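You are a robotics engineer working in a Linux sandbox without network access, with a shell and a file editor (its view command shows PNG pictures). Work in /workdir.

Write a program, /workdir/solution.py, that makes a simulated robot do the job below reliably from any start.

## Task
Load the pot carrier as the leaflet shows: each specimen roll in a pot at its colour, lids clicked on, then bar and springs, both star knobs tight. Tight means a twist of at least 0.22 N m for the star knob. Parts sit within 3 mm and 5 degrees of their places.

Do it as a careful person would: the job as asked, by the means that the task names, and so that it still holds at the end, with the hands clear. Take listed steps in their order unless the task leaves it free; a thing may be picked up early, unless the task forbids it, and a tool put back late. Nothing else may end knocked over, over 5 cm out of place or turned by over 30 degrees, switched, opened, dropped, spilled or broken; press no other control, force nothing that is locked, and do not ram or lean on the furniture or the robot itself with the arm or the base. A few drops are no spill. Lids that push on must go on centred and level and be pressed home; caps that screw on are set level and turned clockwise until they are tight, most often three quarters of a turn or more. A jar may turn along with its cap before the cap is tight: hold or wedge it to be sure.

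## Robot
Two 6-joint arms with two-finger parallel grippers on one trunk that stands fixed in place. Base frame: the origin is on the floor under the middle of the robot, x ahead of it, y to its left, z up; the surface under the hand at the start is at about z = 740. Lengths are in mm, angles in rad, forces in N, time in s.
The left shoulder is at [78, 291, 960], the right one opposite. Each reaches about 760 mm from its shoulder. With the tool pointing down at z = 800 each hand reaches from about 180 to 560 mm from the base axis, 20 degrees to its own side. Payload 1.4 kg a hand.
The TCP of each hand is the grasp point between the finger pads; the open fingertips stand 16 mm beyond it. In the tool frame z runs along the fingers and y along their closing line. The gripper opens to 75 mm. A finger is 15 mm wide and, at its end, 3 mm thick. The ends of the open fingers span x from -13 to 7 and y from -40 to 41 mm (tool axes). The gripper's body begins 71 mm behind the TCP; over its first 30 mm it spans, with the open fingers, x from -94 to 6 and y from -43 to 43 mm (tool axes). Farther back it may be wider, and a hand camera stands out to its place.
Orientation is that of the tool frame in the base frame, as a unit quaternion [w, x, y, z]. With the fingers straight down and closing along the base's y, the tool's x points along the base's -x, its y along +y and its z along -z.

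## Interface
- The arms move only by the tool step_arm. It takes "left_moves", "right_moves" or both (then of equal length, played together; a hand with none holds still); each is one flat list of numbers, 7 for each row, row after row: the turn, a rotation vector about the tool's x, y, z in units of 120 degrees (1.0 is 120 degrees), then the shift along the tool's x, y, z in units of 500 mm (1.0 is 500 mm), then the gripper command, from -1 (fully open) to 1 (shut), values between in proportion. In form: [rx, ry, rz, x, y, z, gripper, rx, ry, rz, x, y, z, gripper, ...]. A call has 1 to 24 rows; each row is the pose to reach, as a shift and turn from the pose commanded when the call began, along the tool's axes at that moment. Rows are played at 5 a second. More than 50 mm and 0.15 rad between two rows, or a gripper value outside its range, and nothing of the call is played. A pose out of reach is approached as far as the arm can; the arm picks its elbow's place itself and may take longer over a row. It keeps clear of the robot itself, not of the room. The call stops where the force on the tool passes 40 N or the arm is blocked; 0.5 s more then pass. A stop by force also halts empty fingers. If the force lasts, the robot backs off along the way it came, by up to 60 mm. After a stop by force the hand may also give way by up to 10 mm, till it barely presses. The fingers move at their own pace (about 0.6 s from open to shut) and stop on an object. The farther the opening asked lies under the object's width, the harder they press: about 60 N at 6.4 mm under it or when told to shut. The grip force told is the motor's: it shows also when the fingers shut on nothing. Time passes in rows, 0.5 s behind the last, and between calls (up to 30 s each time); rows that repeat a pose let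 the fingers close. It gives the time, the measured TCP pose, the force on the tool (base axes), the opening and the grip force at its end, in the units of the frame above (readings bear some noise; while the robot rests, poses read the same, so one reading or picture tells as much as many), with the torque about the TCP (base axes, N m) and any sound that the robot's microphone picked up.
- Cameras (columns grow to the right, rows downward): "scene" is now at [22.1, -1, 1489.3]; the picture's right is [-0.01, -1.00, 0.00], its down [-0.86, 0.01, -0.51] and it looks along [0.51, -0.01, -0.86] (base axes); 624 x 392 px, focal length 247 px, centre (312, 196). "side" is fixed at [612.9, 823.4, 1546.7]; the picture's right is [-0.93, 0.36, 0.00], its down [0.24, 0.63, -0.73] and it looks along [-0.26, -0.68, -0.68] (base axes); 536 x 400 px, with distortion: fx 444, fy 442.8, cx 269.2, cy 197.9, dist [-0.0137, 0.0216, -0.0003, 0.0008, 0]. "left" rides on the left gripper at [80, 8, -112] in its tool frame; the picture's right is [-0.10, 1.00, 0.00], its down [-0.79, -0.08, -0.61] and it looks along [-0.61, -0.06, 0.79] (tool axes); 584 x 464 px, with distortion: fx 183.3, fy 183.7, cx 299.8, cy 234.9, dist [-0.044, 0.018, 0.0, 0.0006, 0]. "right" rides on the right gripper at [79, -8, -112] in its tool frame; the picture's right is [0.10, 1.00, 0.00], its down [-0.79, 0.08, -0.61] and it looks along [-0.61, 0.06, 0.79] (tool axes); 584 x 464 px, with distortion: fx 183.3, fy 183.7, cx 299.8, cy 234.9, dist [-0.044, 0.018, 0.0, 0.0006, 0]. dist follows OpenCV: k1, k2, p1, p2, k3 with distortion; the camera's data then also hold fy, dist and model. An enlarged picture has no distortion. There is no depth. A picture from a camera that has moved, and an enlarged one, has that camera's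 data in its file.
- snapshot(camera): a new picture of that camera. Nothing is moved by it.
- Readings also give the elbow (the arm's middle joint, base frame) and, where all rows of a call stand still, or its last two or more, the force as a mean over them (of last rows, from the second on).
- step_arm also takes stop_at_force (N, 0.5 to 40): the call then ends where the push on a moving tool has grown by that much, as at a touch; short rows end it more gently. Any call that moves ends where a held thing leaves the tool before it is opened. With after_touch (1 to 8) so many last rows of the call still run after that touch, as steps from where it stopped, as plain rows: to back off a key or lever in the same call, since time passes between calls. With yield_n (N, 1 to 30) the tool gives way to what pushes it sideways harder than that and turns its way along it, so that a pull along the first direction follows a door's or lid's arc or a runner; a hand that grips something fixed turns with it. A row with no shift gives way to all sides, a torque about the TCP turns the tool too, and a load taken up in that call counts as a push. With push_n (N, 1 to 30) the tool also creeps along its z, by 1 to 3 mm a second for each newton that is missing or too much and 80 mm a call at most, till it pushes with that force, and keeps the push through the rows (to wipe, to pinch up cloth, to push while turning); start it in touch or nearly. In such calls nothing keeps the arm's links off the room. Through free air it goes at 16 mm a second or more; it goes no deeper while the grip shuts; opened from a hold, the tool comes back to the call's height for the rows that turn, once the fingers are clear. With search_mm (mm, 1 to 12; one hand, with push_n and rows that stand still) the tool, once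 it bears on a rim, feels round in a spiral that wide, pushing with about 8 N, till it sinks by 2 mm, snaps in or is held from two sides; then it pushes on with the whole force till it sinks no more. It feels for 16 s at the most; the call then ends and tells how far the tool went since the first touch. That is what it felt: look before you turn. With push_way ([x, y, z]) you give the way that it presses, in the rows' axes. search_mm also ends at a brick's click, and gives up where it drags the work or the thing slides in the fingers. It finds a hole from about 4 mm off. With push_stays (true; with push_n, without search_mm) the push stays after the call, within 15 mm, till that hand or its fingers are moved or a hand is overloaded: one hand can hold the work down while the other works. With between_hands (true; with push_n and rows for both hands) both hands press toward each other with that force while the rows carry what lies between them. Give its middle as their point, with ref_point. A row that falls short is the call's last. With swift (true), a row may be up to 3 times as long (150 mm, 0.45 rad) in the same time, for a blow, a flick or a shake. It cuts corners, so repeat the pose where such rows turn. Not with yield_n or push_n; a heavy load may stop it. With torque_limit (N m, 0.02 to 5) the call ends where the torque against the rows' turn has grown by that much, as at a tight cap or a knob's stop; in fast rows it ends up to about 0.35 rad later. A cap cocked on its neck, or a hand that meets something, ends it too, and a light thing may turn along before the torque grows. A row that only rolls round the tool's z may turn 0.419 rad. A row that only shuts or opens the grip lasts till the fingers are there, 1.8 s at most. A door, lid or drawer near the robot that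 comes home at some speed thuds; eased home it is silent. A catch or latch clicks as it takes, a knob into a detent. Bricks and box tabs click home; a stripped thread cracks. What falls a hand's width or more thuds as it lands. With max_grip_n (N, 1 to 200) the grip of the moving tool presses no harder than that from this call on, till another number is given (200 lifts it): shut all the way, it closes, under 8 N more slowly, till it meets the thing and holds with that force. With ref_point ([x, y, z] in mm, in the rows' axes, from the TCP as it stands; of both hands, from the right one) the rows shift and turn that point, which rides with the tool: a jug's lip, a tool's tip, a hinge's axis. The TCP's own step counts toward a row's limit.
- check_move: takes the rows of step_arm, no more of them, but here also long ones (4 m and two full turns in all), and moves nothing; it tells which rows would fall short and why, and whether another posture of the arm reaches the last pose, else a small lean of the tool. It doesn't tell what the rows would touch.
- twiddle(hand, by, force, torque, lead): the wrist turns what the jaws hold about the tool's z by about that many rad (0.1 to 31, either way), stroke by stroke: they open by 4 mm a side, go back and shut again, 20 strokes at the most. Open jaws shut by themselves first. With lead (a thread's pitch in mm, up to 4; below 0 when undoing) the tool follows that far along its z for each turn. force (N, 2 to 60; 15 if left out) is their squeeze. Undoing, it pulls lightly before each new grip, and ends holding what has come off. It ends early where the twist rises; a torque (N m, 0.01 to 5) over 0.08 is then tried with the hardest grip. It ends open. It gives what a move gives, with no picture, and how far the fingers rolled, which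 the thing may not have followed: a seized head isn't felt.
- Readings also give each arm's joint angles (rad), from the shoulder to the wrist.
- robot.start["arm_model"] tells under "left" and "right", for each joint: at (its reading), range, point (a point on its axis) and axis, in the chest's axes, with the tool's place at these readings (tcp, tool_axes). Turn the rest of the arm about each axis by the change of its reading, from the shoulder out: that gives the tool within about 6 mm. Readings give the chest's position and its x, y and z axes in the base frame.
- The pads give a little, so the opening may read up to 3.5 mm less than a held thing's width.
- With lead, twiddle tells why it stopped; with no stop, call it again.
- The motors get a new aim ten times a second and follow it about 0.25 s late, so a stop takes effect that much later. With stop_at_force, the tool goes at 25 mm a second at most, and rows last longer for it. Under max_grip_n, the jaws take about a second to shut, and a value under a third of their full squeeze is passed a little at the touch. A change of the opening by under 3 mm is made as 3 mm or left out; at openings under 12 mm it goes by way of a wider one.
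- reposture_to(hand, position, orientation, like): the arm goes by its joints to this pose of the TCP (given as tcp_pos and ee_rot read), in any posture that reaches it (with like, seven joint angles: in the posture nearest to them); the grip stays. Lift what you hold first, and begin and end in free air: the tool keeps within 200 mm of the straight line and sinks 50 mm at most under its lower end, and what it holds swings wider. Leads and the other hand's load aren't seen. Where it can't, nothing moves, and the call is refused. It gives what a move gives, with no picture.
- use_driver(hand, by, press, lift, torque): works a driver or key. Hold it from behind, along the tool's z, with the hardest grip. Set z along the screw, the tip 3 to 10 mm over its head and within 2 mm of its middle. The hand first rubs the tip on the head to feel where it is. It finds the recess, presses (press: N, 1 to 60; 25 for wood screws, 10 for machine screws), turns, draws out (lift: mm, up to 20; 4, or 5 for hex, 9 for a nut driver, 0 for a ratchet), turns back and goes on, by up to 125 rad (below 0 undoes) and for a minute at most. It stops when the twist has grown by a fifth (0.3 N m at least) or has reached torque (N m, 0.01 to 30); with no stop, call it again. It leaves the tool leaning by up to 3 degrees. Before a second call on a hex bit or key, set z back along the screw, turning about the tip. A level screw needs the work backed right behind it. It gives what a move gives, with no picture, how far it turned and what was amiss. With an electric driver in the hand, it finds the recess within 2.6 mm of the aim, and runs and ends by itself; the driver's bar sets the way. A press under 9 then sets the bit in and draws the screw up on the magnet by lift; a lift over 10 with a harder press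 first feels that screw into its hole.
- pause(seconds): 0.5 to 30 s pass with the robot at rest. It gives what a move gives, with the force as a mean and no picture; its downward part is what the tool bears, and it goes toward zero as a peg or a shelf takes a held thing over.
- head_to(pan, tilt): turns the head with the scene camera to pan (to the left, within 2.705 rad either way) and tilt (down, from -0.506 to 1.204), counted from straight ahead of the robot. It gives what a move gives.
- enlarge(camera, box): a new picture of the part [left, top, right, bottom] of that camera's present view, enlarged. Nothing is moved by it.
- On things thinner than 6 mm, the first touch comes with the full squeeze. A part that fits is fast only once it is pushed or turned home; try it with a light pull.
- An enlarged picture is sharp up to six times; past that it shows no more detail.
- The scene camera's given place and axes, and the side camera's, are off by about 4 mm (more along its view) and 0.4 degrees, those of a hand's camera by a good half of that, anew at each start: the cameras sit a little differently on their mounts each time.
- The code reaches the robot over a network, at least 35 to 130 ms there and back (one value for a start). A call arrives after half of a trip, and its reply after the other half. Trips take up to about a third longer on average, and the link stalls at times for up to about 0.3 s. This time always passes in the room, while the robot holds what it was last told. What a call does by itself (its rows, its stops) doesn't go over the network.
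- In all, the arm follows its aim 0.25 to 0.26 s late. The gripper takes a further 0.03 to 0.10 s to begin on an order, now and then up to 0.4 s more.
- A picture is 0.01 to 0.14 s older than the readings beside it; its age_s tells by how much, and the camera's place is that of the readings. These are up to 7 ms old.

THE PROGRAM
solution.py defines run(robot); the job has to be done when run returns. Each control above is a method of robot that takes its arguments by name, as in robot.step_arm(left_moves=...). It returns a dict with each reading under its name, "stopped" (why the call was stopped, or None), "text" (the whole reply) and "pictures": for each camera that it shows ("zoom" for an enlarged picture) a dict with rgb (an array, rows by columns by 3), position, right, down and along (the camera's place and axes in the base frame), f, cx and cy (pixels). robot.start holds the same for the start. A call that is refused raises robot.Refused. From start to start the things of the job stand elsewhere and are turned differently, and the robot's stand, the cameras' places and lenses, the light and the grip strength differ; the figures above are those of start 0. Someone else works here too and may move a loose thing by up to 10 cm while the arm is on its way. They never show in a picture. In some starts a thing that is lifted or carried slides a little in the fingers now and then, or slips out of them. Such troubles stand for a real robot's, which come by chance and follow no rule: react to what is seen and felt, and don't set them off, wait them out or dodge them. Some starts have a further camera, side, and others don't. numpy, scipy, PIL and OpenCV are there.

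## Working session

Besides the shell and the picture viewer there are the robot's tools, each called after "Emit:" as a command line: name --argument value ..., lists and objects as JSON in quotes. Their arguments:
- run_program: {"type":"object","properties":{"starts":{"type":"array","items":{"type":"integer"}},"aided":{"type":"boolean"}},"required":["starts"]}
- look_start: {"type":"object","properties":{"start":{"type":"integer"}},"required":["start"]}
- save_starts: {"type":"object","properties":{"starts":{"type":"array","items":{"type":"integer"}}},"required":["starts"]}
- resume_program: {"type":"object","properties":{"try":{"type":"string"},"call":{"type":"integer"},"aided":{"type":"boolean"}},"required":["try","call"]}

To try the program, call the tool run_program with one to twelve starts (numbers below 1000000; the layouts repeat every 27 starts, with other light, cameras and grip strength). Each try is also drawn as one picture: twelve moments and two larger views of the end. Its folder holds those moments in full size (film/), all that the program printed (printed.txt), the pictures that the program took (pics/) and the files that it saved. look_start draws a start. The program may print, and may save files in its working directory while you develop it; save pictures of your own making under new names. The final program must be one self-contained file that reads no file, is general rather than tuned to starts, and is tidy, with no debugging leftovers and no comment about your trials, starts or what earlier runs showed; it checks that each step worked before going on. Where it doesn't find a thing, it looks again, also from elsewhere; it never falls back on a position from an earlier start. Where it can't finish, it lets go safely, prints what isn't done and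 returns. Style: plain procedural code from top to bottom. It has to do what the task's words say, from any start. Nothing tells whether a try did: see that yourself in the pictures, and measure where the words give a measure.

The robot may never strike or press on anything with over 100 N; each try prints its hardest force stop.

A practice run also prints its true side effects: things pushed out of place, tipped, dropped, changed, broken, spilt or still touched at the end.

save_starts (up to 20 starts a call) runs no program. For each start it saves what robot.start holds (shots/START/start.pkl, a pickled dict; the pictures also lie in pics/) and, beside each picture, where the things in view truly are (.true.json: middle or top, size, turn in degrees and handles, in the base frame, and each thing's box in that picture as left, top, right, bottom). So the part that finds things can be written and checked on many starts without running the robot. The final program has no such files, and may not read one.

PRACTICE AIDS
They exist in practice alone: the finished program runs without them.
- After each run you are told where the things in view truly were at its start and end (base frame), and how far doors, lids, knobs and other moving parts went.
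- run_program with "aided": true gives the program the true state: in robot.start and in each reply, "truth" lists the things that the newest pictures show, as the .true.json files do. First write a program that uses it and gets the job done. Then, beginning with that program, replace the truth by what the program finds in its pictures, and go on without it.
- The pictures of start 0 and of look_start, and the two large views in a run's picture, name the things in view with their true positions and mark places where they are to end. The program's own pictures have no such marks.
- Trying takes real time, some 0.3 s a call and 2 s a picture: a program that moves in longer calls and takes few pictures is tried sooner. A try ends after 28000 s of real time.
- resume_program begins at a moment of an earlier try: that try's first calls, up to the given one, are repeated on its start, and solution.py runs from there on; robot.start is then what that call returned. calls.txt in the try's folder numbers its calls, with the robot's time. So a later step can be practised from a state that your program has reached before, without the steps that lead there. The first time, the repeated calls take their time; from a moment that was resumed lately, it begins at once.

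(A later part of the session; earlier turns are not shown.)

View /workdir/m.png

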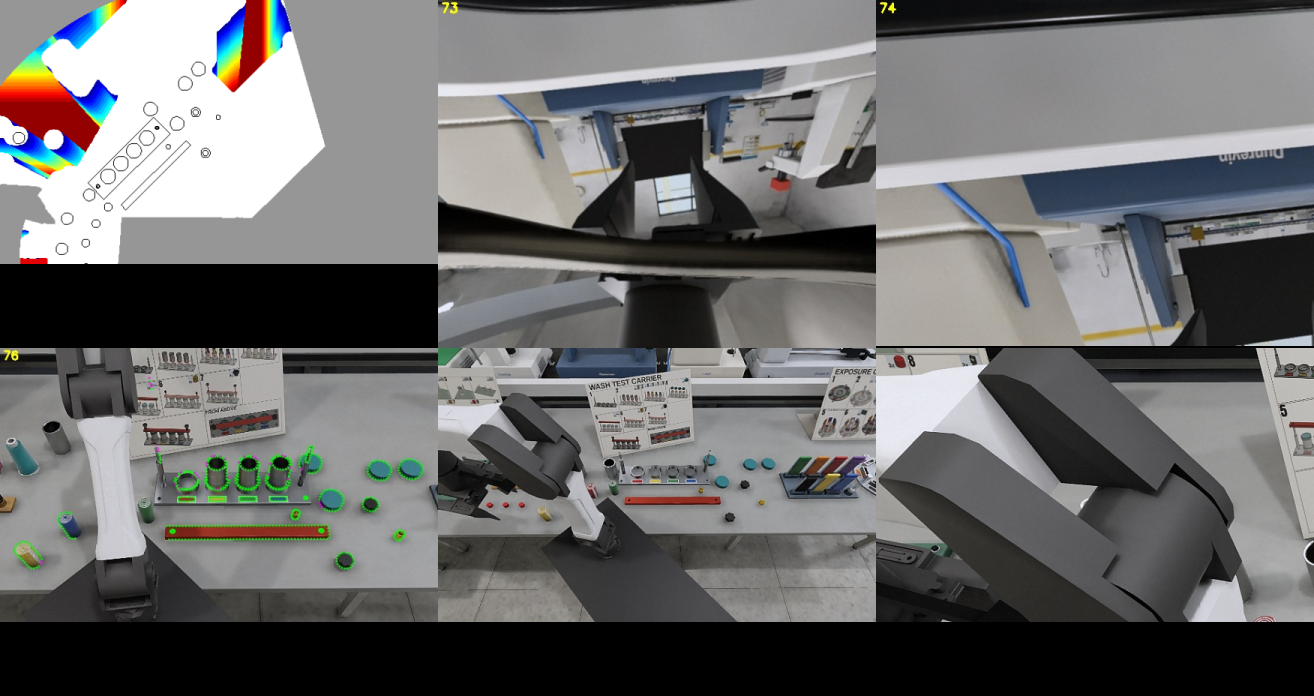

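```bash
cd /workdir && wc -l src/*.py && cat src/g_survey.py
```

```text
   159 src/a_geometry.py
   136 src/b_models.py
   447 src/c_estimate.py
   207 src/d_search.py
   356 src/e_plan.py
   213 src/f_motion.py
   186 src/g_survey.py
   220 src/h_handle.py
   241 src/i_job.py
  2165 total
# ----------------------------------------------------------------------------
# Getting to know the bench and the arms
# ----------------------------------------------------------------------------

PARK = np.array([2.1, 0.0, 0.1, -0.1, 0.0, 0.0])
PARTS = {"bar": ("bar", ()), **{f"{colour} roll": ("roll", (colour,)) for colour in COLOURS},
         **{f"{kind} {number + 1}": (kind, ()) for kind, count in (("lid", 4), ("pot", 4), ("spring", 2), ("knob", 2))
            for number in range(count)}}

last_seen = {}  # where the parts were that have got away


def park(hand):
    """Swing an arm out of the way, and out of the head's view."""
    goal, q = PARK * [SIDE[hand], 1, 1, 1, 1, 1], joints_now(hand)
    if np.abs(goal - q).max() < 0.15:
        return
    if room:
        travel(hand, goal)
    else:
        glide(hand, [lifted(hand, where(hand), max(1010 - where(hand)[2, 3], 0)), np.r_[q[0], goal[1:]], goal])


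def go_aloft(hand, place, height, yaw, lean):
    """Bring a hand over a place, or as near to it as it can be at ease."""
    maps, points = relief(), hand_points(hand, WIDEST)
    place = shoulder(hand) + turn(2, bearing(hand, place)) @ [max(distance_from(hand, place), 260), 0, 0]
    options = [lifted(hand, hand_pose([*place[:2], TABLE + height], yaw, lean), rise, back) for back in (0, 60, 120) for rise in (0, 50, 100)]
    options = [q for q in options if q is not None]
    arms[hand]["asked"] = WIDEST
    travel(hand, min(options, key=lambda q: crowding(maps, [tool_pose(hand, q)], points)[0], default=None))


def look_at_fingertips(hand):
    """Learn how a hand's camera sits from a picture of the open fingertips."""
    add_thing("fingertips", "fingertips", np.eye(4))
    put("fingertips", hand, np.eye(4), [0.1, 0.1, 0.1, 0, 0, 0])
    view = picture(hand, box_around(picture(hand), apply(where(hand), block((-15, 5), (-42, 42), (0, 20))), 10))
    view["mask"] = np.zeros(view["size"][::-1], np.uint8)
    fit_view(view, ["fingertips"])
    if DEBUG: show(view)
    del things["fingertips"]


def calibrate(hand):
    """Learn an arm's errors and its camera's mount from pictures of the bench and of its own fingertips."""
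    middle = where("carrier")[:3, 3]
    for swing, share, height, yaw, lean in ((0.3, 0.6, 270, -0.7, 0.15), (0, 0.75, 210, 0, 0.35), (-0.1, 0.8, 200, 0.7, 0.3)):
        direction = bearing(hand, middle) + swing * SIDE[hand]
        place = shoulder(hand) + turn(2, direction) @ [min(share * distance_from(hand, middle), 440), 0, 0]
        go_aloft(hand, place, height, direction + yaw * SIDE[hand], lean)
        look(hand, [apply(where("carrier"), [x, -40, 20]) for x in POST_X], 30)
        look_at_fingertips(hand)
    if DEBUG: log('  calibrated', hand, np.degrees(value((hand, 'offset'))), value((hand, 'mount')), value((hand, 'base'))[:3])
    arms[hand]["calibrated"] = True


def use(hand):
    """Make way for a hand, and calibrate it the first time."""
    park("right" if hand == "left" else "left")
    if "calibrated" not in arms[hand]:
        calibrate(hand)


def scene_views(pan):
    """The head's picture of the bench, and six enlarged parts of it."""
    turn_head(pan)
    whole = picture("scene")
    return [whole] + [picture("scene", np.tile(whole["size"], 2) * [left, top, left + 0.32, top + 0.32])
                      for left in (0.065, 0.34, 0.615) for top in (0.18, 0.435)]


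def hand_views(place, swing):
    """A hand's picture of a place on the bench and an enlarged one, kept with the pose that its camera had."""
    hand = nearer_hand(place)
    yaw = bearing(hand, place) + swing
    use(hand)
    go_aloft(hand, place - turn(2, yaw) @ [70, 0, 0], 180, yaw, 0.25)
    views = [picture(hand)]
    box = box_around(views[0], [[*place[:2], TABLE + 30]], 130)
    views += [] if box is None else [picture(hand, box)]
    for view in views:
        fit_view(view, list(things))
        if DEBUG: show(view)
    for view in views:
        view.update(mask=robot_mask(view), pose=camera_frame(view)[0], camera=None)
    return views


def shows(support):
    """Whether a part was found where it is believed to be, or was too much hidden to tell."""
    return support[0] < 0.25 or support[1] > 0.38


def lose(name):
    """Note that a part has got away."""
    last_seen[name] = middle_of(name)
    del things[name]


def lose_moved(views):
    """Fit the loose parts to new pictures, and lose those that are not where they were."""
    for name in loose():
        unsettle(name, 1.5)
    supports = [fit_view(view, list(things)) for view in views]
    for name in loose():
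        shares = np.array([support[name] for support in supports])
        if shares[:, 0].max() > 0.5 and shares.prod(1).sum() < 0.5 * shares[:, 0].sum():
            lose(name)


def watch_bench():
    """See from the head that no loose part has been moved; a part that merely shows badly is doubted only once."""
    support = look_from_head([where(name)[:3, 3] for name in ["carrier", *loose()]], 70)[1]
    moved = [name for name in loose() if support[name][0] > 0.6 and support[name][1] < 0.3 and "doubted" not in things[name]]
    for name in moved:
        things[name]["doubted"] = True
    require(not moved, "something seems to have moved: " + ", ".join(moved))


def missing():
    return [name for name in PARTS if name not in things]


def find_missing(looks, near=True):
    """Search all the pictures of these looks for the missing parts, then map what else stands on the bench."""
    views = [view for views in looks for view in views]
    for name in missing():
        search(views, name, *PARTS[name], last_seen.get(name) if near else None)
        if DEBUG: (name in last_seen or name not in things or len(looks) > 1) and log('  found', name, name in things and (middle_of(name), round(tilt_of(name))), last_seen.get(name))
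    heights = np.full(BENCH.shape[:2], np.nan)
    for seen in [*map(map_clutter, looks), room.get("foreign", np.nan)]:
        heights = np.where(np.isnan(heights), seen, heights)
    note_clutter(heights)
    if not missing():
        room["foreign"] = heights
    if DEBUG: show_clutter(heights)
    return heights


def hidden_first(heights):
    """Places spread over the bench round the carrier; first those round which least has been seen."""
    places = apply(where("carrier"), block((-390, -195, 0, 195, 390), (-130, 90), [0]))
    unseen = cv2.blur(np.isnan(heights).astype(np.float32), (65, 65))
    return places[np.argsort(-sample_at(unseen, (places[:, 1::-1] - BENCH[0, 0, ::-1]) / CELL), kind="stable")]


def find_carrier():
    for pan in link["reply"]["head pan, tilt"][0] + np.array([0, 0.6, -0.6, 1.2, -1.2]):
        if "carrier" not in things:
            search(scene_views(np.clip(pan, -2.7, 2.7)), "carrier", "carrier")
    require("carrier" in things, "the carrier is not to be seen")


def survey():
    """Find every part that is not yet known or has got away: from the head, then from the hands, then to the sides."""
    for hand in SIDE:
        park(hand)
    find_carrier()
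    ahead = np.arctan2(*where("carrier")[1::-1, 3])
    looks = [scene_views(ahead)]
    lose_moved(looks[0])
    heights = find_missing(looks)
    for hand in SIDE:
        if "calibrated" not in arms[hand] and distance_from(hand, where("carrier")[:3, 3]) < 800:
            use(hand)
    for name, place in list(last_seen.items()):
        if name in things and (tilt_of(name) > 18 or np.linalg.norm((middle_of(name) - place)[:2]) < 8):
            lose(name)  # the head alone cannot be sure of it
        if name not in things:
            looks += [hand_views(last_seen[name], swing) for swing in (0.8, -0.8)]
            heights = find_missing(looks)
    if missing() and last_seen:
        heights = find_missing(looks, near=False)
    for place in hidden_first(heights):
        if missing():
            looks.append(hand_views(place, 0))
            find_missing(looks)
    for pan in (ahead + 0.6, ahead - 0.6):
        if missing():
            for hand in SIDE:
                park(hand)
            looks.append(scene_views(pan))
            find_missing(looks)
    require(not missing(), "cannot find: " + ", ".join(missing()))
    last_seen.clear()
```

```bash
cd /workdir && cat src/f_motion.py
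```

```text
# ----------------------------------------------------------------------------
# Moving and looking
# ----------------------------------------------------------------------------

LAG = np.radians([0.18, 0.3, 0.25, 0.2, 0.15, 0.12]) + BACKLASH  # friction holds each joint this far behind its aim
STIFFNESS = np.array([80, 80, 80, 10, 10, 10.0])  # N m per rad
WRIST_TORQUE = 0.85  # N m; a wrist joint that has to hold much more counts as blocked
WIDEST = 75.0
HEAD_TILT = 0.97

link = {}  # the robot, the last reply with readings, and the number of snaps heard


def read_joints(reply, hand):
    angles, side = reply[hand + "_joint angles"], SIDE[hand]
    q = np.array([-side * angles[0], angles[1], angles[3] - np.pi / 2, angles[4] - np.pi / 2,
                  side * (angles[5] - np.pi / 2), side * angles[6]])
    finer = solve_joints(hand, pose(forward(hand, q)[:3, :3], reply[hand + "_tcp_pos"]))
    return q if finer is None else finer


def take_in(reply):
    link["reply"] = reply
    link["snaps"] += any(line.startswith("heard") and ("snap" in line or "click" in line) for line in reply["text"].splitlines())
    for hand in SIDE:
        q = read_joints(reply, hand)
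        if np.abs(q - arms[hand]["read"]).max() > 0.0008:
            note_joints(hand, q)
        arms[hand]["opening"] = reply[hand + "_gripper_width"]
    return reply


def connect(robot):
    link.update(robot=robot, reply=robot.start, snaps=0)
    for hand in SIDE:
        q, opening = read_joints(robot.start, hand), robot.start[hand + "_gripper_width"]
        arms[hand] = {"read": q, "q": q, "goal": q, "aim": forward(hand, q), "sag": np.zeros(6), "way": np.zeros(6),
                      "opening": opening, "asked": WIDEST, "load": 0.0}
        HAND_CAMERA[hand] = inverse(forward(hand, q)) @ make_view(hand, robot.start["pictures"][hand])["pose"]
    start_belief()


def motor_angles(hand, q):
    """The angles that the motors have to read for the joints to stand truly at q."""
    return q - joint_errors(hand, q)[0] - value((hand, "play"))


def joints_now(hand):
    return arms[hand]["q"] + joint_errors(hand, arms[hand]["q"])[0] + value((hand, "play"))


def send(hand, aims, **options):
    """Play commanded tool poses; returns the last reply."""
    arm = arms[hand]
    aims = [step for first, second in zip([arm["aim"], *aims], aims) for step in poses_between(first, second, 45, 0.14)]
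    for first in range(0, len(aims), 24):
        steps = [inverse(arm["aim"]) @ aim for aim in aims[first:first + 24]]
        rows = [[*vector_of(step[:3, :3]) / np.radians(120), *step[:3, 3] / 500, 1 - 2 * arm["asked"] / WIDEST] for step in steps]
        reply = take_in(link["robot"].step_arm(**{hand + "_moves": np.ravel(rows).tolist()}, **options))
        arm["aim"] = aims[first:first + 24][-1]
        if DEBUG: trace(hand, len(rows), options, reply)
        if reply["stopped"] or "out of reach" in reply["text"]:
            reply["stopped"] = True
            arm.update(aim=forward(hand, arm["read"]), goal=arm["q"], sag=np.zeros(6), way=np.zeros(6))
            break
    return reply


def levers(hand, q):
    """Joint torques per unit of force (N) and of torque (N m) that the pads exert."""
    tool, points, axes = chain(hand, q)
    return np.hstack([np.cross(axes, apply(tool, [0, 0, PAD]) - points) / 1000, axes])


def give(hand, q, push):
    """How far the aims must lie beyond the joints to bear the load and push down, aslant if the wrist is too weak."""
    per_newton = levers(hand, q)[:, :3]
    slant = np.zeros(2)
    if push * np.abs(per_newton[3:5, 2]).max() > WRIST_TORQUE:
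        slant = np.linalg.lstsq(per_newton[3:5, :2], per_newton[3:5, 2])[0] * (push - WRIST_TORQUE / np.abs(per_newton[3:5, 2]).max())
    return per_newton @ [*slant, 9.81 * arms[hand]["load"] - push] / STIFFNESS


def drive(hand, path, free=True, push=0.0):
    """Take the motors through these angles, pushing down with a force; in free air their sag is learnt anew."""
    arm, aims, last = arms[hand], [], arms[hand]["q"] if free else arms[hand]["goal"]
    for goal in path:
        arm["way"] = np.clip(arm["way"] + 4 * (goal - last) / LAG, -1, 1)
        aim = goal + arm["sag"] + LAG * arm["way"] + give(hand, goal, push)
        aims.append(forward(hand, np.clip(aim, JOINT_LOW + 0.01, JOINT_HIGH - 0.01)))
        last = goal
    arm["goal"] = last
    reply = send(hand, [*aims, aims[-1]])
    behind = [goal - arm["read"] for goal in path if abs(goal[0] - arm["read"][0]) > 0.012]
    if free and behind and not reply["stopped"]:
        arm["q"] = arm["read"] + BACKLASH * np.sign(behind[-1])
    if free:
        arm["sag"] = np.clip(arm["sag"] + 0.7 * (arm["goal"] - arm["q"]), -0.06, 0.06)
    return reply


def glide(hand, corners, step=28):
    """Go through the air by straight stretches in joint angles, easing in and out of each."""
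    path, corners = [], [joints_now(hand), *corners]
    for first, second in zip(corners, corners[1:]):
        if np.abs(second - first).max() > 0.01:
            shares = np.linspace(0, 1, len(between(first, second, step)) + 3)[1:]
            path += [motor_angles(hand, first + (second - first) * (share - 0.1 * np.sin(2 * np.pi * share))) for share in [*shares, 1]]
    require(not (path and drive(hand, path)["stopped"]), f"the {hand} arm was stopped on its way")


def follow(hand, tools, free=True, push=0.0):
    """Take the tool through these poses, as far as it can reach."""
    path = itertools.takewhile(lambda q: joint_room(q) > -0.1, (joints_for(hand, tool) for tool in tools))
    return drive(hand, [motor_angles(hand, q) for q in path] or [arms[hand]["q"]], free, push)


def slide(hand, tool, step=6, free=True, push=0.0):
    """Move the tool in a straight line to a pose."""
    start = where(hand) if free else tool_pose(hand, arms[hand]["goal"] + joints_now(hand) - arms[hand]["q"])
    return follow(hand, poses_between(start, tool, step, 0.06), free, push)


def miss(hand, tool):
    """How far (mm) the pads are from where they would be at this pose; a turn counts a little."""
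    error = inverse(tool @ shift(z=PAD)) @ where(hand) @ shift(z=PAD)
    return np.linalg.norm([*error[:3, 3], *(40 * vector_of(error[:3, :3]))])


def settle(hand, tool, tolerance=0.7):
    """Move to a pose nearby, and correct until the readings agree with it."""
    for attempt in range(7):
        if miss(hand, tool) < tolerance * (1 + 0.12 * attempt):
            break
        slide(hand, tool)
    if DEBUG: log('   settle', attempt, round(miss(hand, tool), 2))


def set_grip(hand, opening, **options):
    arms[hand]["asked"] = opening
    return send(hand, [arms[hand]["aim"]] * (6 if options else 3), **options)


def picture(camera, box=None):
    """A new picture, or an enlarged part of one."""
    if box is None:
        view = make_view(camera, link["robot"].snapshot(camera=camera)["pictures"][camera])
    else:
        view = make_view(camera, link["robot"].enlarge(camera=camera, box=[float(edge) for edge in box])["pictures"]["zoom"])
    if camera in SIDE:
        q = solve_joints(camera, view["pose"] @ inverse(HAND_CAMERA[camera]))
        if q is not None and np.abs(q - arms[camera]["read"]).max() < 0.02:
            note_joints(camera, q)
    if DEBUG: record(view)
    return view


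def box_around(view, places, radius):
    """The part of a picture, shaped like the whole, that shows these places; None if enlarging would gain little."""
    points = np.vstack([circle(radius, 0, count=12) + place for place in places])
    pixels = to_pixels(view, apply(inverse(camera_frame(view)[0]), points))
    low, high = np.clip(pixels.min(0), 0, view["size"]), np.clip(pixels.max(0), 0, view["size"])
    size = view["size"] * max(np.max((high - low) / view["size"]), 1 / 6)
    corner = np.clip((low + high - size) / 2, 0, view["size"] - size)
    return [*corner, *(corner + size)] if size[0] < 0.75 * view["size"][0] else None


def look(hand, places, radius):
    """Fit the known parts to a hand's picture, then to an enlarged one of these places; returns how well each shows."""
    view = picture(hand)
    support = fit_view(view, list(things))
    if DEBUG: show(view)
    box = box_around(view, places, radius)
    if box is not None:
        view = picture(hand, box)
        closer = fit_view(view, list(things))
        if DEBUG: show(view)
        support = {name: closer[name] if closer[name][0] > 0.8 * support[name][0] else support[name] for name in support}
    if DEBUG: log('   look', view['number'], {n: tuple(np.round(s, 2).tolist()) for n, s in support.items() if s[0] > .3 and (s[1] < .6 or min(np.linalg.norm(where(n)[:3, 3] - p) for p in places) < 70)})
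    return support


def turn_head(pan):
    if np.abs(np.array(link["reply"]["head pan, tilt"]) - [pan, HEAD_TILT]).max() > 0.03:
        take_in(link["robot"].head_to(pan=float(pan), tilt=HEAD_TILT))


def look_from_head(places, radius):
    """Fit the known parts to an enlarged picture of these places from the head; returns it, and how well each part shows."""
    turn_head(np.arctan2(*where("carrier")[1::-1, 3]))
    view = picture("scene", box_around(picture("scene"), places, radius))
    support = fit_view(view, list(things))
    if DEBUG: show(view); log('   head', view['number'], {n: tuple(np.round(s, 2).tolist()) for n, s in support.items() if s[0] > .15 and (s[1] < .6 or things[n]['parent'] in SIDE)})
    return view, support


def travel(hand, q):
    """Go to these joint angles by a way that is clear of all that stands on the bench."""
    require(q is not None, f"the {hand} hand cannot get there")
    price, corners = plan_way(hand, joints_now(hand), q, max(arms[hand]["opening"], arms[hand]["asked"]))
    if DEBUG: log('   way', round(price, 2), corners and [forward(hand, c)[:3, 3].round().tolist() for c in corners])
    require(corners, f"the {hand} hand has no clear way")
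    glide(hand, corners[1:])


def carry(hand, q):
    """Take a load to these joint angles, low over the bench if there is such a way."""
    way = None if q is None else plan_low_way(hand, tool_pose(hand, q))
    if DEBUG: log('   low way', way and [int(t[2, 3] - TABLE) for t in way[::3]])
    if way is None:
        travel(hand, q)
    else:
        require(not follow(hand, way)["stopped"], f"the {hand} arm was stopped on its way")
```

```bash
cd /workdir && cat src/h_handle.py
```

```text
# ----------------------------------------------------------------------------
# Taking a part, setting it down, pressing and turning it
# ----------------------------------------------------------------------------

ASIDE = np.vstack([np.zeros((2, 3)), circle(1.2, 0, count=6)[[0, 3, 1, 4, 2, 5]], circle(2.3, 0, count=8)[[0, 4, 2, 6, 1, 5, 3, 7]]])
SLIDING = np.array([0.3, 0.05, 0.8, 0, 0.015, 0])  # how a part may shift in the fingers
TIGHT = 0.5  # N m as read, which leaves more than the 0.22 asked for after the joints' friction


def look_at(hand, name, *places):
    """Look at a part, and at further places, from a hand; returns whether the part is where it is believed to be."""
    radius, height = SIZE[things[name]["kind"]]
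    ends = [apply(where(name), [0, 0, z]) for z in (0, height)]
    return shows(look(hand, [*ends, *places], 120 if name == "bar" else radius + 16)[name])


def expect(hand, name):
    """Look at a part, and break off if it has got away."""
    found = look_at(hand, name)
    if not found and name in loose():
        lose(name)
    require(found, f"the {name} is not where it was")


def come_over(hand, name, tool_for, opening):
    """Bring the hand above a pose and then to it, looking at the part each time."""
    use(hand)
    arms[hand]["asked"] = opening
    lowest = apply(tool_for(), hand_points(hand, opening))[:, 2].min()
    travel(hand, lifted(hand, tool_for(), max(TABLE + 100 - lowest, 25)))
    if name in loose():
        unsettle(name, 2)
    expect(hand, name)
    watch_bench()
    slide(hand, tool_for(), 12)
    expect(hand, name)


def take_hold(hand, name):
    """Note that a part now rides in a hand: midway between the pads, and square to them."""
    tool, kind = where(hand), things[name]["kind"]
    across = tool[:3, 1]
    along = unit(np.cross(across, where(name)[:3, 2]))
    axes = np.array([along, across, np.cross(along, across)]).T
    pads = apply(tool, [0, 0, PAD])
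    frame = pose(axes, pads + axes @ (axes.T @ (where(name)[:3, 3] - pads) * [1, 0, 1]))
    if not is_raised(name):
        things[name]["home"] = at_rest(kind, frame)
    put(name, hand, inverse(tool) @ frame, [0.6, 0.7 if kind == "knob" else 0.25, 0.6, 0.006, 0.015, 0.008 * (kind == "bar")])
    arms[hand]["load"] = GRIP[kind][3]


def holds(hand, name):
    return abs(arms[hand]["opening"] - 2 * SIZE[things[name]["kind"]][0] + 1.5) < 5


def open_hand(hand, opening):
    """Stop bearing and pushing, then open."""
    arms[hand]["load"] = 0.0
    drive(hand, [arms[hand]["goal"]], free=False)
    set_grip(hand, opening)


def let_go(hand, name, parent, frame, sigmas):
    """Open the hand and draw it back, and note where the part is left."""
    open_hand(hand, GRIP[things[name]["kind"]][1])
    put(name, parent, inverse(where(parent)) @ frame, sigmas)
    slide(hand, where(hand) @ shift(z=-BACK_OFF))


def pick(hand, name, tool_for):
    """Take a part off the bench."""
    kind = things[name]["kind"]
    come_over(hand, name, lambda: tool_for() @ shift(z=-BACK_OFF), GRIP[kind][1])
    settle(hand, tool_for() @ shift(z=-(16 if kind == "bar" else BACK_OFF)), 0.7 if kind == "bar" else 2.0)
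    slide(hand, tool_for(), free=False)
    require(miss(hand, tool_for()) < 7, f"the fingers did not get round the {name}")
    look_at(hand, name)
    if kind != "bar":
        settle(hand, tool_for(), 1.0)
    set_grip(hand, 0, max_grip_n=GRIP[kind][2])
    require(holds(hand, name), f"the fingers missed the {name}")
    take_hold(hand, name)
    slide(hand, shift(z=14) @ where(hand), 4)
    require(holds(hand, name), f"the {name} slipped out of the hand")
    if DEBUG: sabotage(hand, name)


def carrying(hand, name, frame):
    """The tool pose that puts the held part at a pose."""
    return frame @ inverse(where(name)) @ where(hand)


def yaw_prices(hand, name, place, rise):
    """Yaws at which a held round part could be stood at a place, and their prices."""
    offsets = np.radians(np.arange(-108, 109, 6))
    yaws = bearing(hand, place) + offsets
    tools = [carrying(hand, name, pose(turn(2, yaw), place)) for yaw in yaws]
    prices = grip_prices(hand, relief(), tools, GRIP[things[name]["kind"]][1], rise) + 0.25 * offsets**2
    if DEBUG: log('   yaw', round(np.degrees(offsets[prices.argmin()])), round(prices.min(), 2))
    require(np.isfinite(prices.min()), f"the {name} cannot be set down as it is held")
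    return yaws, prices


def look_at_held(hand, name, place):
    """See how a part lies in the fingers, and the place where it is to go."""
    for spread in (0.5, 4, 8):
        if not holds(hand, name):
            return
        loosen(name, spread * SLIDING)
        found = look_at(hand, name, place)
        if DEBUG: log('   in hand', spread, found, value(name)[:3], np.degrees(value(name)[3:]))
        if found:
            break
    if name == "bar":
        for x in POST_X:
            look_from_head([apply(where("carrier"), [0.6 * x, -20, 110])], 110)


def line_up(hand, name, frame_for, height):
    """Hold a part at this height over its place, judged by looking at both."""
    for _ in range(3):
        settle(hand, carrying(hand, name, shift(z=height) @ frame_for()))
        look_at_held(hand, name, apply(frame_for(), [0, 0, height]))
        if miss(hand, carrying(hand, name, shift(z=height) @ frame_for())) < 1.5:
            break


def bring_over(hand, name, frame_for, height):
    """Carry a held part to this height over its place."""
    carry(hand, lifted(hand, carrying(hand, name, shift(z=height) @ frame_for()), 12))
    loosen(name, SLIDING)
    look_at_held(hand, name, apply(frame_for(), [0, 0, height]))
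    require(holds(hand, name), f"the {name} slipped out of the hand")


def insert(hand, name, frame_for, rim, push=1.5):
    """Bring a held part over its place and lower it past a rim of this height; where it catches, try a little aside."""
    over = lambda: where(name)[2, 3] - frame_for()[2, 3]
    bring_over(hand, name, frame_for, rim + 4)
    for number, aside in enumerate(ASIDE):
        if number % 4 == 0 or number == 1:
            line_up(hand, name, frame_for, rim + 4)
        tool = shift(*aside) @ carrying(hand, name, frame_for())
        settle(hand, shift(z=rim + 4) @ tool, 0.6)
        if not holds(hand, name):
            return  # it has slipped out right over its place; a look will tell whether it went in
        slide(hand, shift(z=rim - 7) @ tool, 3, free=False)
        if DEBUG: log('   peck', number, rim, (where(name) - frame_for())[:3, 3])
        if over() < rim - 2.5:
            slide(hand, tool, 4, free=False)
            drive(hand, [arms[hand]["goal"]], free=False, push=push)
            if DEBUG: log('   down', (where(name) - frame_for())[:3, 3])
            if over() < min(4.0, rim / 2) or not holds(hand, name):
                return
        slide(hand, shift(z=rim + 4) @ tool, 4, free=False)
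    raise RuntimeError(f"the {name} does not go in")


def set_down(hand, name, frame):
    """Put a held part down on the bench in a pose."""
    bring_over(hand, name, lambda: frame, 6)
    settle(hand, carrying(hand, name, shift(z=6) @ frame), 1.5)
    slide(hand, carrying(hand, name, shift(z=-1) @ frame), 3, free=False)
    drive(hand, [arms[hand]["goal"]], free=False, push=1)
    let_go(hand, name, None, at_rest(things[name]["kind"], where(name)), np.zeros(6))
    unsettle(name, 2)
    expect(hand, name)


def press_home(hand, snaps):
    """Push down harder and harder; returns whether more than this number of snaps have now been heard."""
    push = 0
    while push < 33 and link["snaps"] == snaps:
        push += 3
        if drive(hand, [arms[hand]["goal"]], free=False, push=push)["stopped"]:
            push = 0
            break
        if DEBUG: log('   push', push, link['reply'][hand + '_wrist_force'], (forward(hand, arms[hand]['q']) - forward(hand, arms[hand]['goal']))[:3, 3])
    for lighter in range(push - 8, -8, -8):
        drive(hand, [arms[hand]["goal"]], free=False, push=max(lighter, 0))
    return link["snaps"] > snaps


def touch(hand, name, tool):
    """Put the shut fingertips on a part, at a pose given for where the part is now believed to be."""
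    offset = tool[:3, 3] - where(name)[:3, 3]
    tool_for = lambda height: pose(tool[:3, :3], where(name)[:3, 3] + offset + height * UP)
    come_over(hand, name, lambda: tool_for(12), 0)
    settle(hand, tool_for(5), 1.2)
    slide(hand, tool_for(-1), 3, free=False)
    drive(hand, [arms[hand]["goal"]], free=False, push=2)


def lift_off(hand):
    """Stop pushing and raise the hand a little."""
    drive(hand, [arms[hand]["goal"]], free=False)
    slide(hand, shift(z=25) @ where(hand))


def drag(name, hand, tool, way):
    """Draw a lid over the bench with the fingertips."""
    touch(hand, name, tool)
    slide(hand, shift(*way) @ where(hand), 5, free=False, push=3)
    lift_off(hand)
    put(name, None, shift(*0.9 * way) @ where(name), ON_TABLE * 8)
    expect(hand, name)


def turn_clockwise(hand, tool_at, yaw, last):
    """Turn a gripped knob from one yaw to another, in short steps once it resists; returns whether it is tight."""
    step, twists = 0.12, [0, 0]
    while yaw > last and min(twists[-2:]) < TIGHT:
        yaws = np.linspace(yaw, max(yaw - step, last), int(np.ceil(step / 0.125)) + 1)[1:]
        reply = follow(hand, [tool_at(stage) for stage in yaws], free=False, push=1.5)
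        require(not reply["stopped"], "the hand was stopped while turning a knob")
        yaw, twists = yaws[-1], [*twists, reply[hand + "_moment"][2]]
        step = 0.3 if twists[-1] < 0.17 else 0.07 if twists[-1] < TIGHT else 0.01
    if DEBUG: log('   twists', np.array(twists[2:]), arms[hand]['opening'], exerted(hand))
    return min(twists[-2:]) >= TIGHT
```

```bash
cd /workdir && cat src/i_job.py
```

```text
# ----------------------------------------------------------------------------
# The job, step by step as on the leaflet; x tells the place along the carrier
# ----------------------------------------------------------------------------

ROLL_RELEASE = 38.0  # height of a roll over the pot's foot when the fingers are near the rim
MOST_TURNS = 12
TRIES_PER_STEP = 8

loaded = {}  # the part at each (kind, x)
fastened = set()  # the places of lids that have clicked and of knobs that are tight


def easiest(names):
    """Of several like parts, the one that is easiest to take; one that has fallen over comes last."""
    return min(names, key=lambda name: cheapest(grips_at(relief(name), things[name]["kind"], where(name), 12))
               + len(failed_grips.get(name, [])) + 50 * (tilt_of(name) > 18))


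def fetch(names, goal, rise):
    """Take one of these round parts in a way that suits its goal, moving it first if need be; returns hand and part."""
    name = easiest(names)
    kind = things[name]["kind"]
    for _ in range(6):
        price, hand, grip, stop = plan_carry(name, goal, rise)
        if DEBUG: log('fetch', name, middle_of(name), round(tilt_of(name)), round(price, 2), hand, grip and np.degrees([wrap(grip[0] - bearing(hand, where(name)[:3, 3])), grip[1]]).round(), stop is not None and (stop[:3, 3], stop[:3, 2]))
        dragging = kind == "lid" and price > 3.5 and tilt_of(name) < 18 and not is_raised(name) and plan_drag(name, price)
        if dragging:
            drag(name, *dragging)
            continue
        require(np.isfinite(price), f"the {name} is out of reach")
        failed_grips.setdefault(name, []).append((hand, grip[1]))
        pick(hand, name, lambda: grip_pose(kind, where(name), *grip))
        failed_grips[name].pop()
        if stop is None:
            return hand, name
        set_down(hand, name, stop)
    raise RuntimeError(f"the {name} cannot be brought to its place")


def seat(parent, point, yaw):
    """An upright pose at a point of another part."""
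    return pose(turn(2, yaw), apply(where(parent), point))


def confirm(hand, name, place):
    """Count a part as loaded once a camera shows it in its place; one that sits askew there is loose again."""
    found = look_at(hand, name)
    if not found:
        park(hand)
        found = shows(look_from_head([middle_of(name)], 190 if name == "bar" else 80)[1][name])
    if DEBUG: log('placed', name, found, value(name)[:3], np.degrees(value(name)[3:]), link['reply']['time_s'])
    if not found:
        put(name, None, shift(z=6) @ where(name), [4, 4, 8, 0.1, 0.1, 0.03])
    require(found, f"the {name} is not in its place")
    loaded[place] = name


def put_in(names, parent, point, rim, push=1.5):
    """Fetch a round part and lower it past a rim to a point of another; returns the hand, the part and its yaw."""
    hand, name = fetch(names, apply(where(parent), point), rim + 4)
    yaws, prices = yaw_prices(hand, name, apply(where(parent), point), rim + 4)
    insert(hand, name, lambda: seat(parent, point, yaws[prices.argmin()]), rim, push)
    return hand, name, yaws[prices.argmin()]


def load_pot(x):
    point = [x, 0, PLATE_TOP]
    hand, name, yaw = put_in(loose("pot"), "carrier", point, RING_TOP - PLATE_TOP)
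    let_go(hand, name, "carrier", seat("carrier", point, yaw), ON_TABLE * 0.6)
    confirm(hand, name, ("pot", x))


def load_roll(x):
    """Lower the roll of the label's colour into a pot until the fingers are at its rim, let it settle, and look into the pot."""
    pot, colour = loaded["pot", x], things["carrier"]["colours"][RING_X.index(x)]
    hand, name, yaw = put_in([colour + " roll"], pot, [0, 0, ROLL_RELEASE], SIZE["pot"][1] - ROLL_RELEASE, push=0)
    let_go(hand, name, pot, seat(pot, [0, 0, ROLL_SEAT], yaw), ON_TABLE * 2)
    things[name]["shapes"] = []
    park(hand)
    view = look_from_head([apply(where(pot), [0, 0, 70])], 110)[0]
    mouth = apply(where(pot), np.vstack([circle(radius, SIZE["pot"][1]) for radius in (3, 7, 11)]))
    strength, seen = colour_at(view, to_pixels(view, apply(inverse(camera_frame(view)[0]), mouth)))
    if DEBUG: log('placed', name, seen, round(float(strength), 2), link['reply']['time_s'])
    if seen != colour or strength < 0.03:
        lose(name)
    require(name in things, f"the {name} is not in its pot")
    loaded["roll", x] = name


def load_lid(x):
    pot, point = loaded["pot", x], [0, 0, LID_SEAT + 2]
    snaps = link["snaps"]
    hand, name, yaw = put_in(loose("lid"), pot, point, SIZE["pot"][1] - point[2])
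    clicked = holds(hand, name) and press_home(hand, snaps)
    let_go(hand, name, pot, seat(pot, [0, 0, LID_SEAT], yaw), [0.5, 0.5, 2, 0.02, 0.02, 0])
    things[pot]["shapes"] = things[pot]["shapes"][-1:]
    if clicked:
        loaded["lid", x] = name
        fastened.add(("lid", x))
    else:
        confirm(hand, name, ("lid", x))
    if DEBUG: clicked and log('placed', name, 'clicked', link['reply']['time_s'])


def press_lid(x):
    """Press a lid that lies on its pot with the shut fingertips, in the posture that spares the wrist most."""
    name = loaded["lid", x]
    options = touch_options(relief(name), apply(where(name), [0, 0, SIZE["lid"][1]]))
    require(options, f"the {name} is out of reach")
    _, hand, tool = min(options, key=lambda option: option[0] + 20 * np.abs(levers(option[1], joints_for(*option[1:]))[3:5, 2]).max())
    snaps = link["snaps"]
    touch(hand, name, tool)
    if press_home(hand, snaps):
        fastened.add(("lid", x))
    lift_off(hand)
    require(("lid", x) in fastened, f"the {name} does not click")


def load_bar(x):
    hand, flip, lean, cant = plan_bar()
    pick(hand, "bar", lambda: bar_grip(flip, lean))
    insert(hand, "bar", lambda: over_posts(BAR_SEAT, cant, flip), POST_TOP - BAR_SEAT)
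    let_go(hand, "bar", "carrier", over_posts(BAR_SEAT, 0, 0), [0.6, 0.6, 1, 0.01, 0.003, 0.003])
    confirm(hand, "bar", ("bar", x))


def load_spring(x):
    point = [x, 0, SPRING_SEAT]
    hand, name, yaw = put_in(loose("spring"), "carrier", point, POST_TOP - SPRING_SEAT)
    let_go(hand, name, "carrier", seat("carrier", point, yaw), [1, 1, 1, 0, 0, 0])
    confirm(hand, name, ("spring", x))


def load_knob(x):
    """Set a knob on its post and start it on the thread."""
    point, rim = [x, 0, THREAD_START], POST_TOP - THREAD_START
    hand, name = fetch(loose("knob"), apply(where("carrier"), point), rim + 4)
    yaws, prices = yaw_prices(hand, name, apply(where("carrier"), point), rim + 4)
    last, first = yaws[easy_run(prices, prices.min() + 1.2)[0]], yaws[easy_run(prices, prices.min() + 0.3)[1]]
    insert(hand, name, lambda: seat("carrier", point, first), rim)
    if holds(hand, name):
        turn_clockwise(hand, lambda yaw: carrying(hand, name, seat("carrier", point, yaw)), first, last)
    let_go(hand, name, "carrier", seat("carrier", point, 0), [0.4, 0.4, 2, 0, 0, 0])
    confirm(hand, name, ("knob", x))


def tighten_knob(x):
    """Turn a knob down stroke by stroke, until it resists and has come down on its spring."""
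    name = loaded["knob", x]
    hand, lean, last, first = plan_strokes(name)
    tool_at = lambda yaw: pinch(where(name)[:3, 3] + GRIP["knob"][0] * UP, yaw, lean)
    come_over(hand, name, lambda: tool_at(first) @ shift(z=-BACK_OFF), GRIP["knob"][1])
    tight = False
    for _ in range(int(MOST_TURNS * 2 * np.pi / max(first - last, 0.5))):
        settle(hand, tool_at(first), 1.0)
        set_grip(hand, 0, max_grip_n=GRIP["knob"][2])
        require(holds(hand, name), f"the fingers missed the {name}")
        tight = turn_clockwise(hand, tool_at, first, last)
        if DEBUG: tight and overtighten(hand, tool_at, last, x)
        open_hand(hand, GRIP["knob"][1])
        if tight:
            break
        follow(hand, [tool_at(yaw) for yaw in np.linspace(last, first, int((first - last) / 0.12) + 2)])
        loosen(name, [0.1, 0.1, 0.6, 0, 0, 0])
        look_at(hand, name)
        if DEBUG: log('   knob height', round(where(name)[2, 3] - TABLE, 2))
    slide(hand, where(hand) @ shift(z=-BACK_OFF))
    loosen(name, [0.1, 0.1, 0.6, 0, 0, 0])
    look_at(hand, name)
    if DEBUG: log('tightened', name, tight, round(where(name)[2, 3] - TABLE, 2), link['reply']['time_s'])
    require(tight and where(name)[2, 3] - TABLE < KNOB_SEAT + 2.5, f"the {name} does not come down tight")
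    fastened.add(("knob", x))


def steps_left():
    """What remains to be done, in order: the function for each step, its place and what it is about."""
    steps = []
    for kind, places, load, fasten in (("pot", RING_X[::-1], load_pot, None), ("roll", RING_X, load_roll, None),
                                       ("lid", RING_X, load_lid, press_lid), ("bar", [0], load_bar, None),
                                       ("spring", POST_X, load_spring, None), ("knob", POST_X, load_knob, tighten_knob)):
        for number, x in enumerate(places, 1):
            if (kind, x) not in loaded:
                steps.append((load, x, f"{kind} {number} of {len(places)} is not loaded"))
            if fasten and (kind, x) not in fastened:
                steps.append((fasten, x, f"{kind} {number} of {len(places)} is not fastened"))
    return steps


def free_hands():
    """Put back what a hand still carries, note what it has lost, and let go of anything else."""
    for hand in SIDE:
        for name in [name for name in PARTS if name in things and things[name]["parent"] == hand]:
            if holds(hand, name):
                lift_off(hand)
                set_down(hand, name, things[name]["home"])
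            else:
                arms[hand]["load"] = 0.0
                lose(name)
        if arms[hand]["asked"] == 0 and arms[hand]["opening"] > 5:
            open_hand(hand, min(arms[hand]["opening"] + 14, WIDEST))
            slide(hand, where(hand) @ shift(z=-BACK_OFF))


def report():
    """Look at the carrier a last time, and say what is not done."""
    undone = [step[2] for step in steps_left()]
    if not undone:
        support = look_from_head([apply(where("carrier"), [0, 0, 80])], 200)[1]
        undone = [f"the {name} does not show in its place" for name in loaded.values() if not shows(support[name])]
    if DEBUG: undone = undone[:2]
    print("Not done: " + "; ".join(undone) if undone else "The carrier is loaded.")


def run(robot):
    for memory in (room, failed_grips, last_seen, loaded, fastened):
        memory.clear()
    connect(robot)
    if DEBUG: resume(robot)
    mishaps, unsure = [], True
    while steps_left() and mishaps.count(steps_left()[0]) < TRIES_PER_STEP:
        step, x, _ = steps_left()[0]
        try:
            if unsure:
                free_hands()
                survey()
                unsure = False
            step(x)
            if DEBUG: checkpoint(step.__name__ + str(int(x)))
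            if DEBUG: STOP_AFTER == step.__name__ + str(int(x)) and mishaps.extend([steps_left()[0]] * 99)
        except (RuntimeError, robot.Refused) as trouble:
            print("Mishap:", trouble)
            if DEBUG: log('MISHAP', trouble, link['reply']['time_s'], COUNT)
            mishaps.append(steps_left()[0])
            unsure = True
    try:
        free_hands()
        for hand in SIDE:
            park(hand)
    except (RuntimeError, robot.Refused) as trouble:
        print("Could not clear the hands:", trouble)
    report()
```

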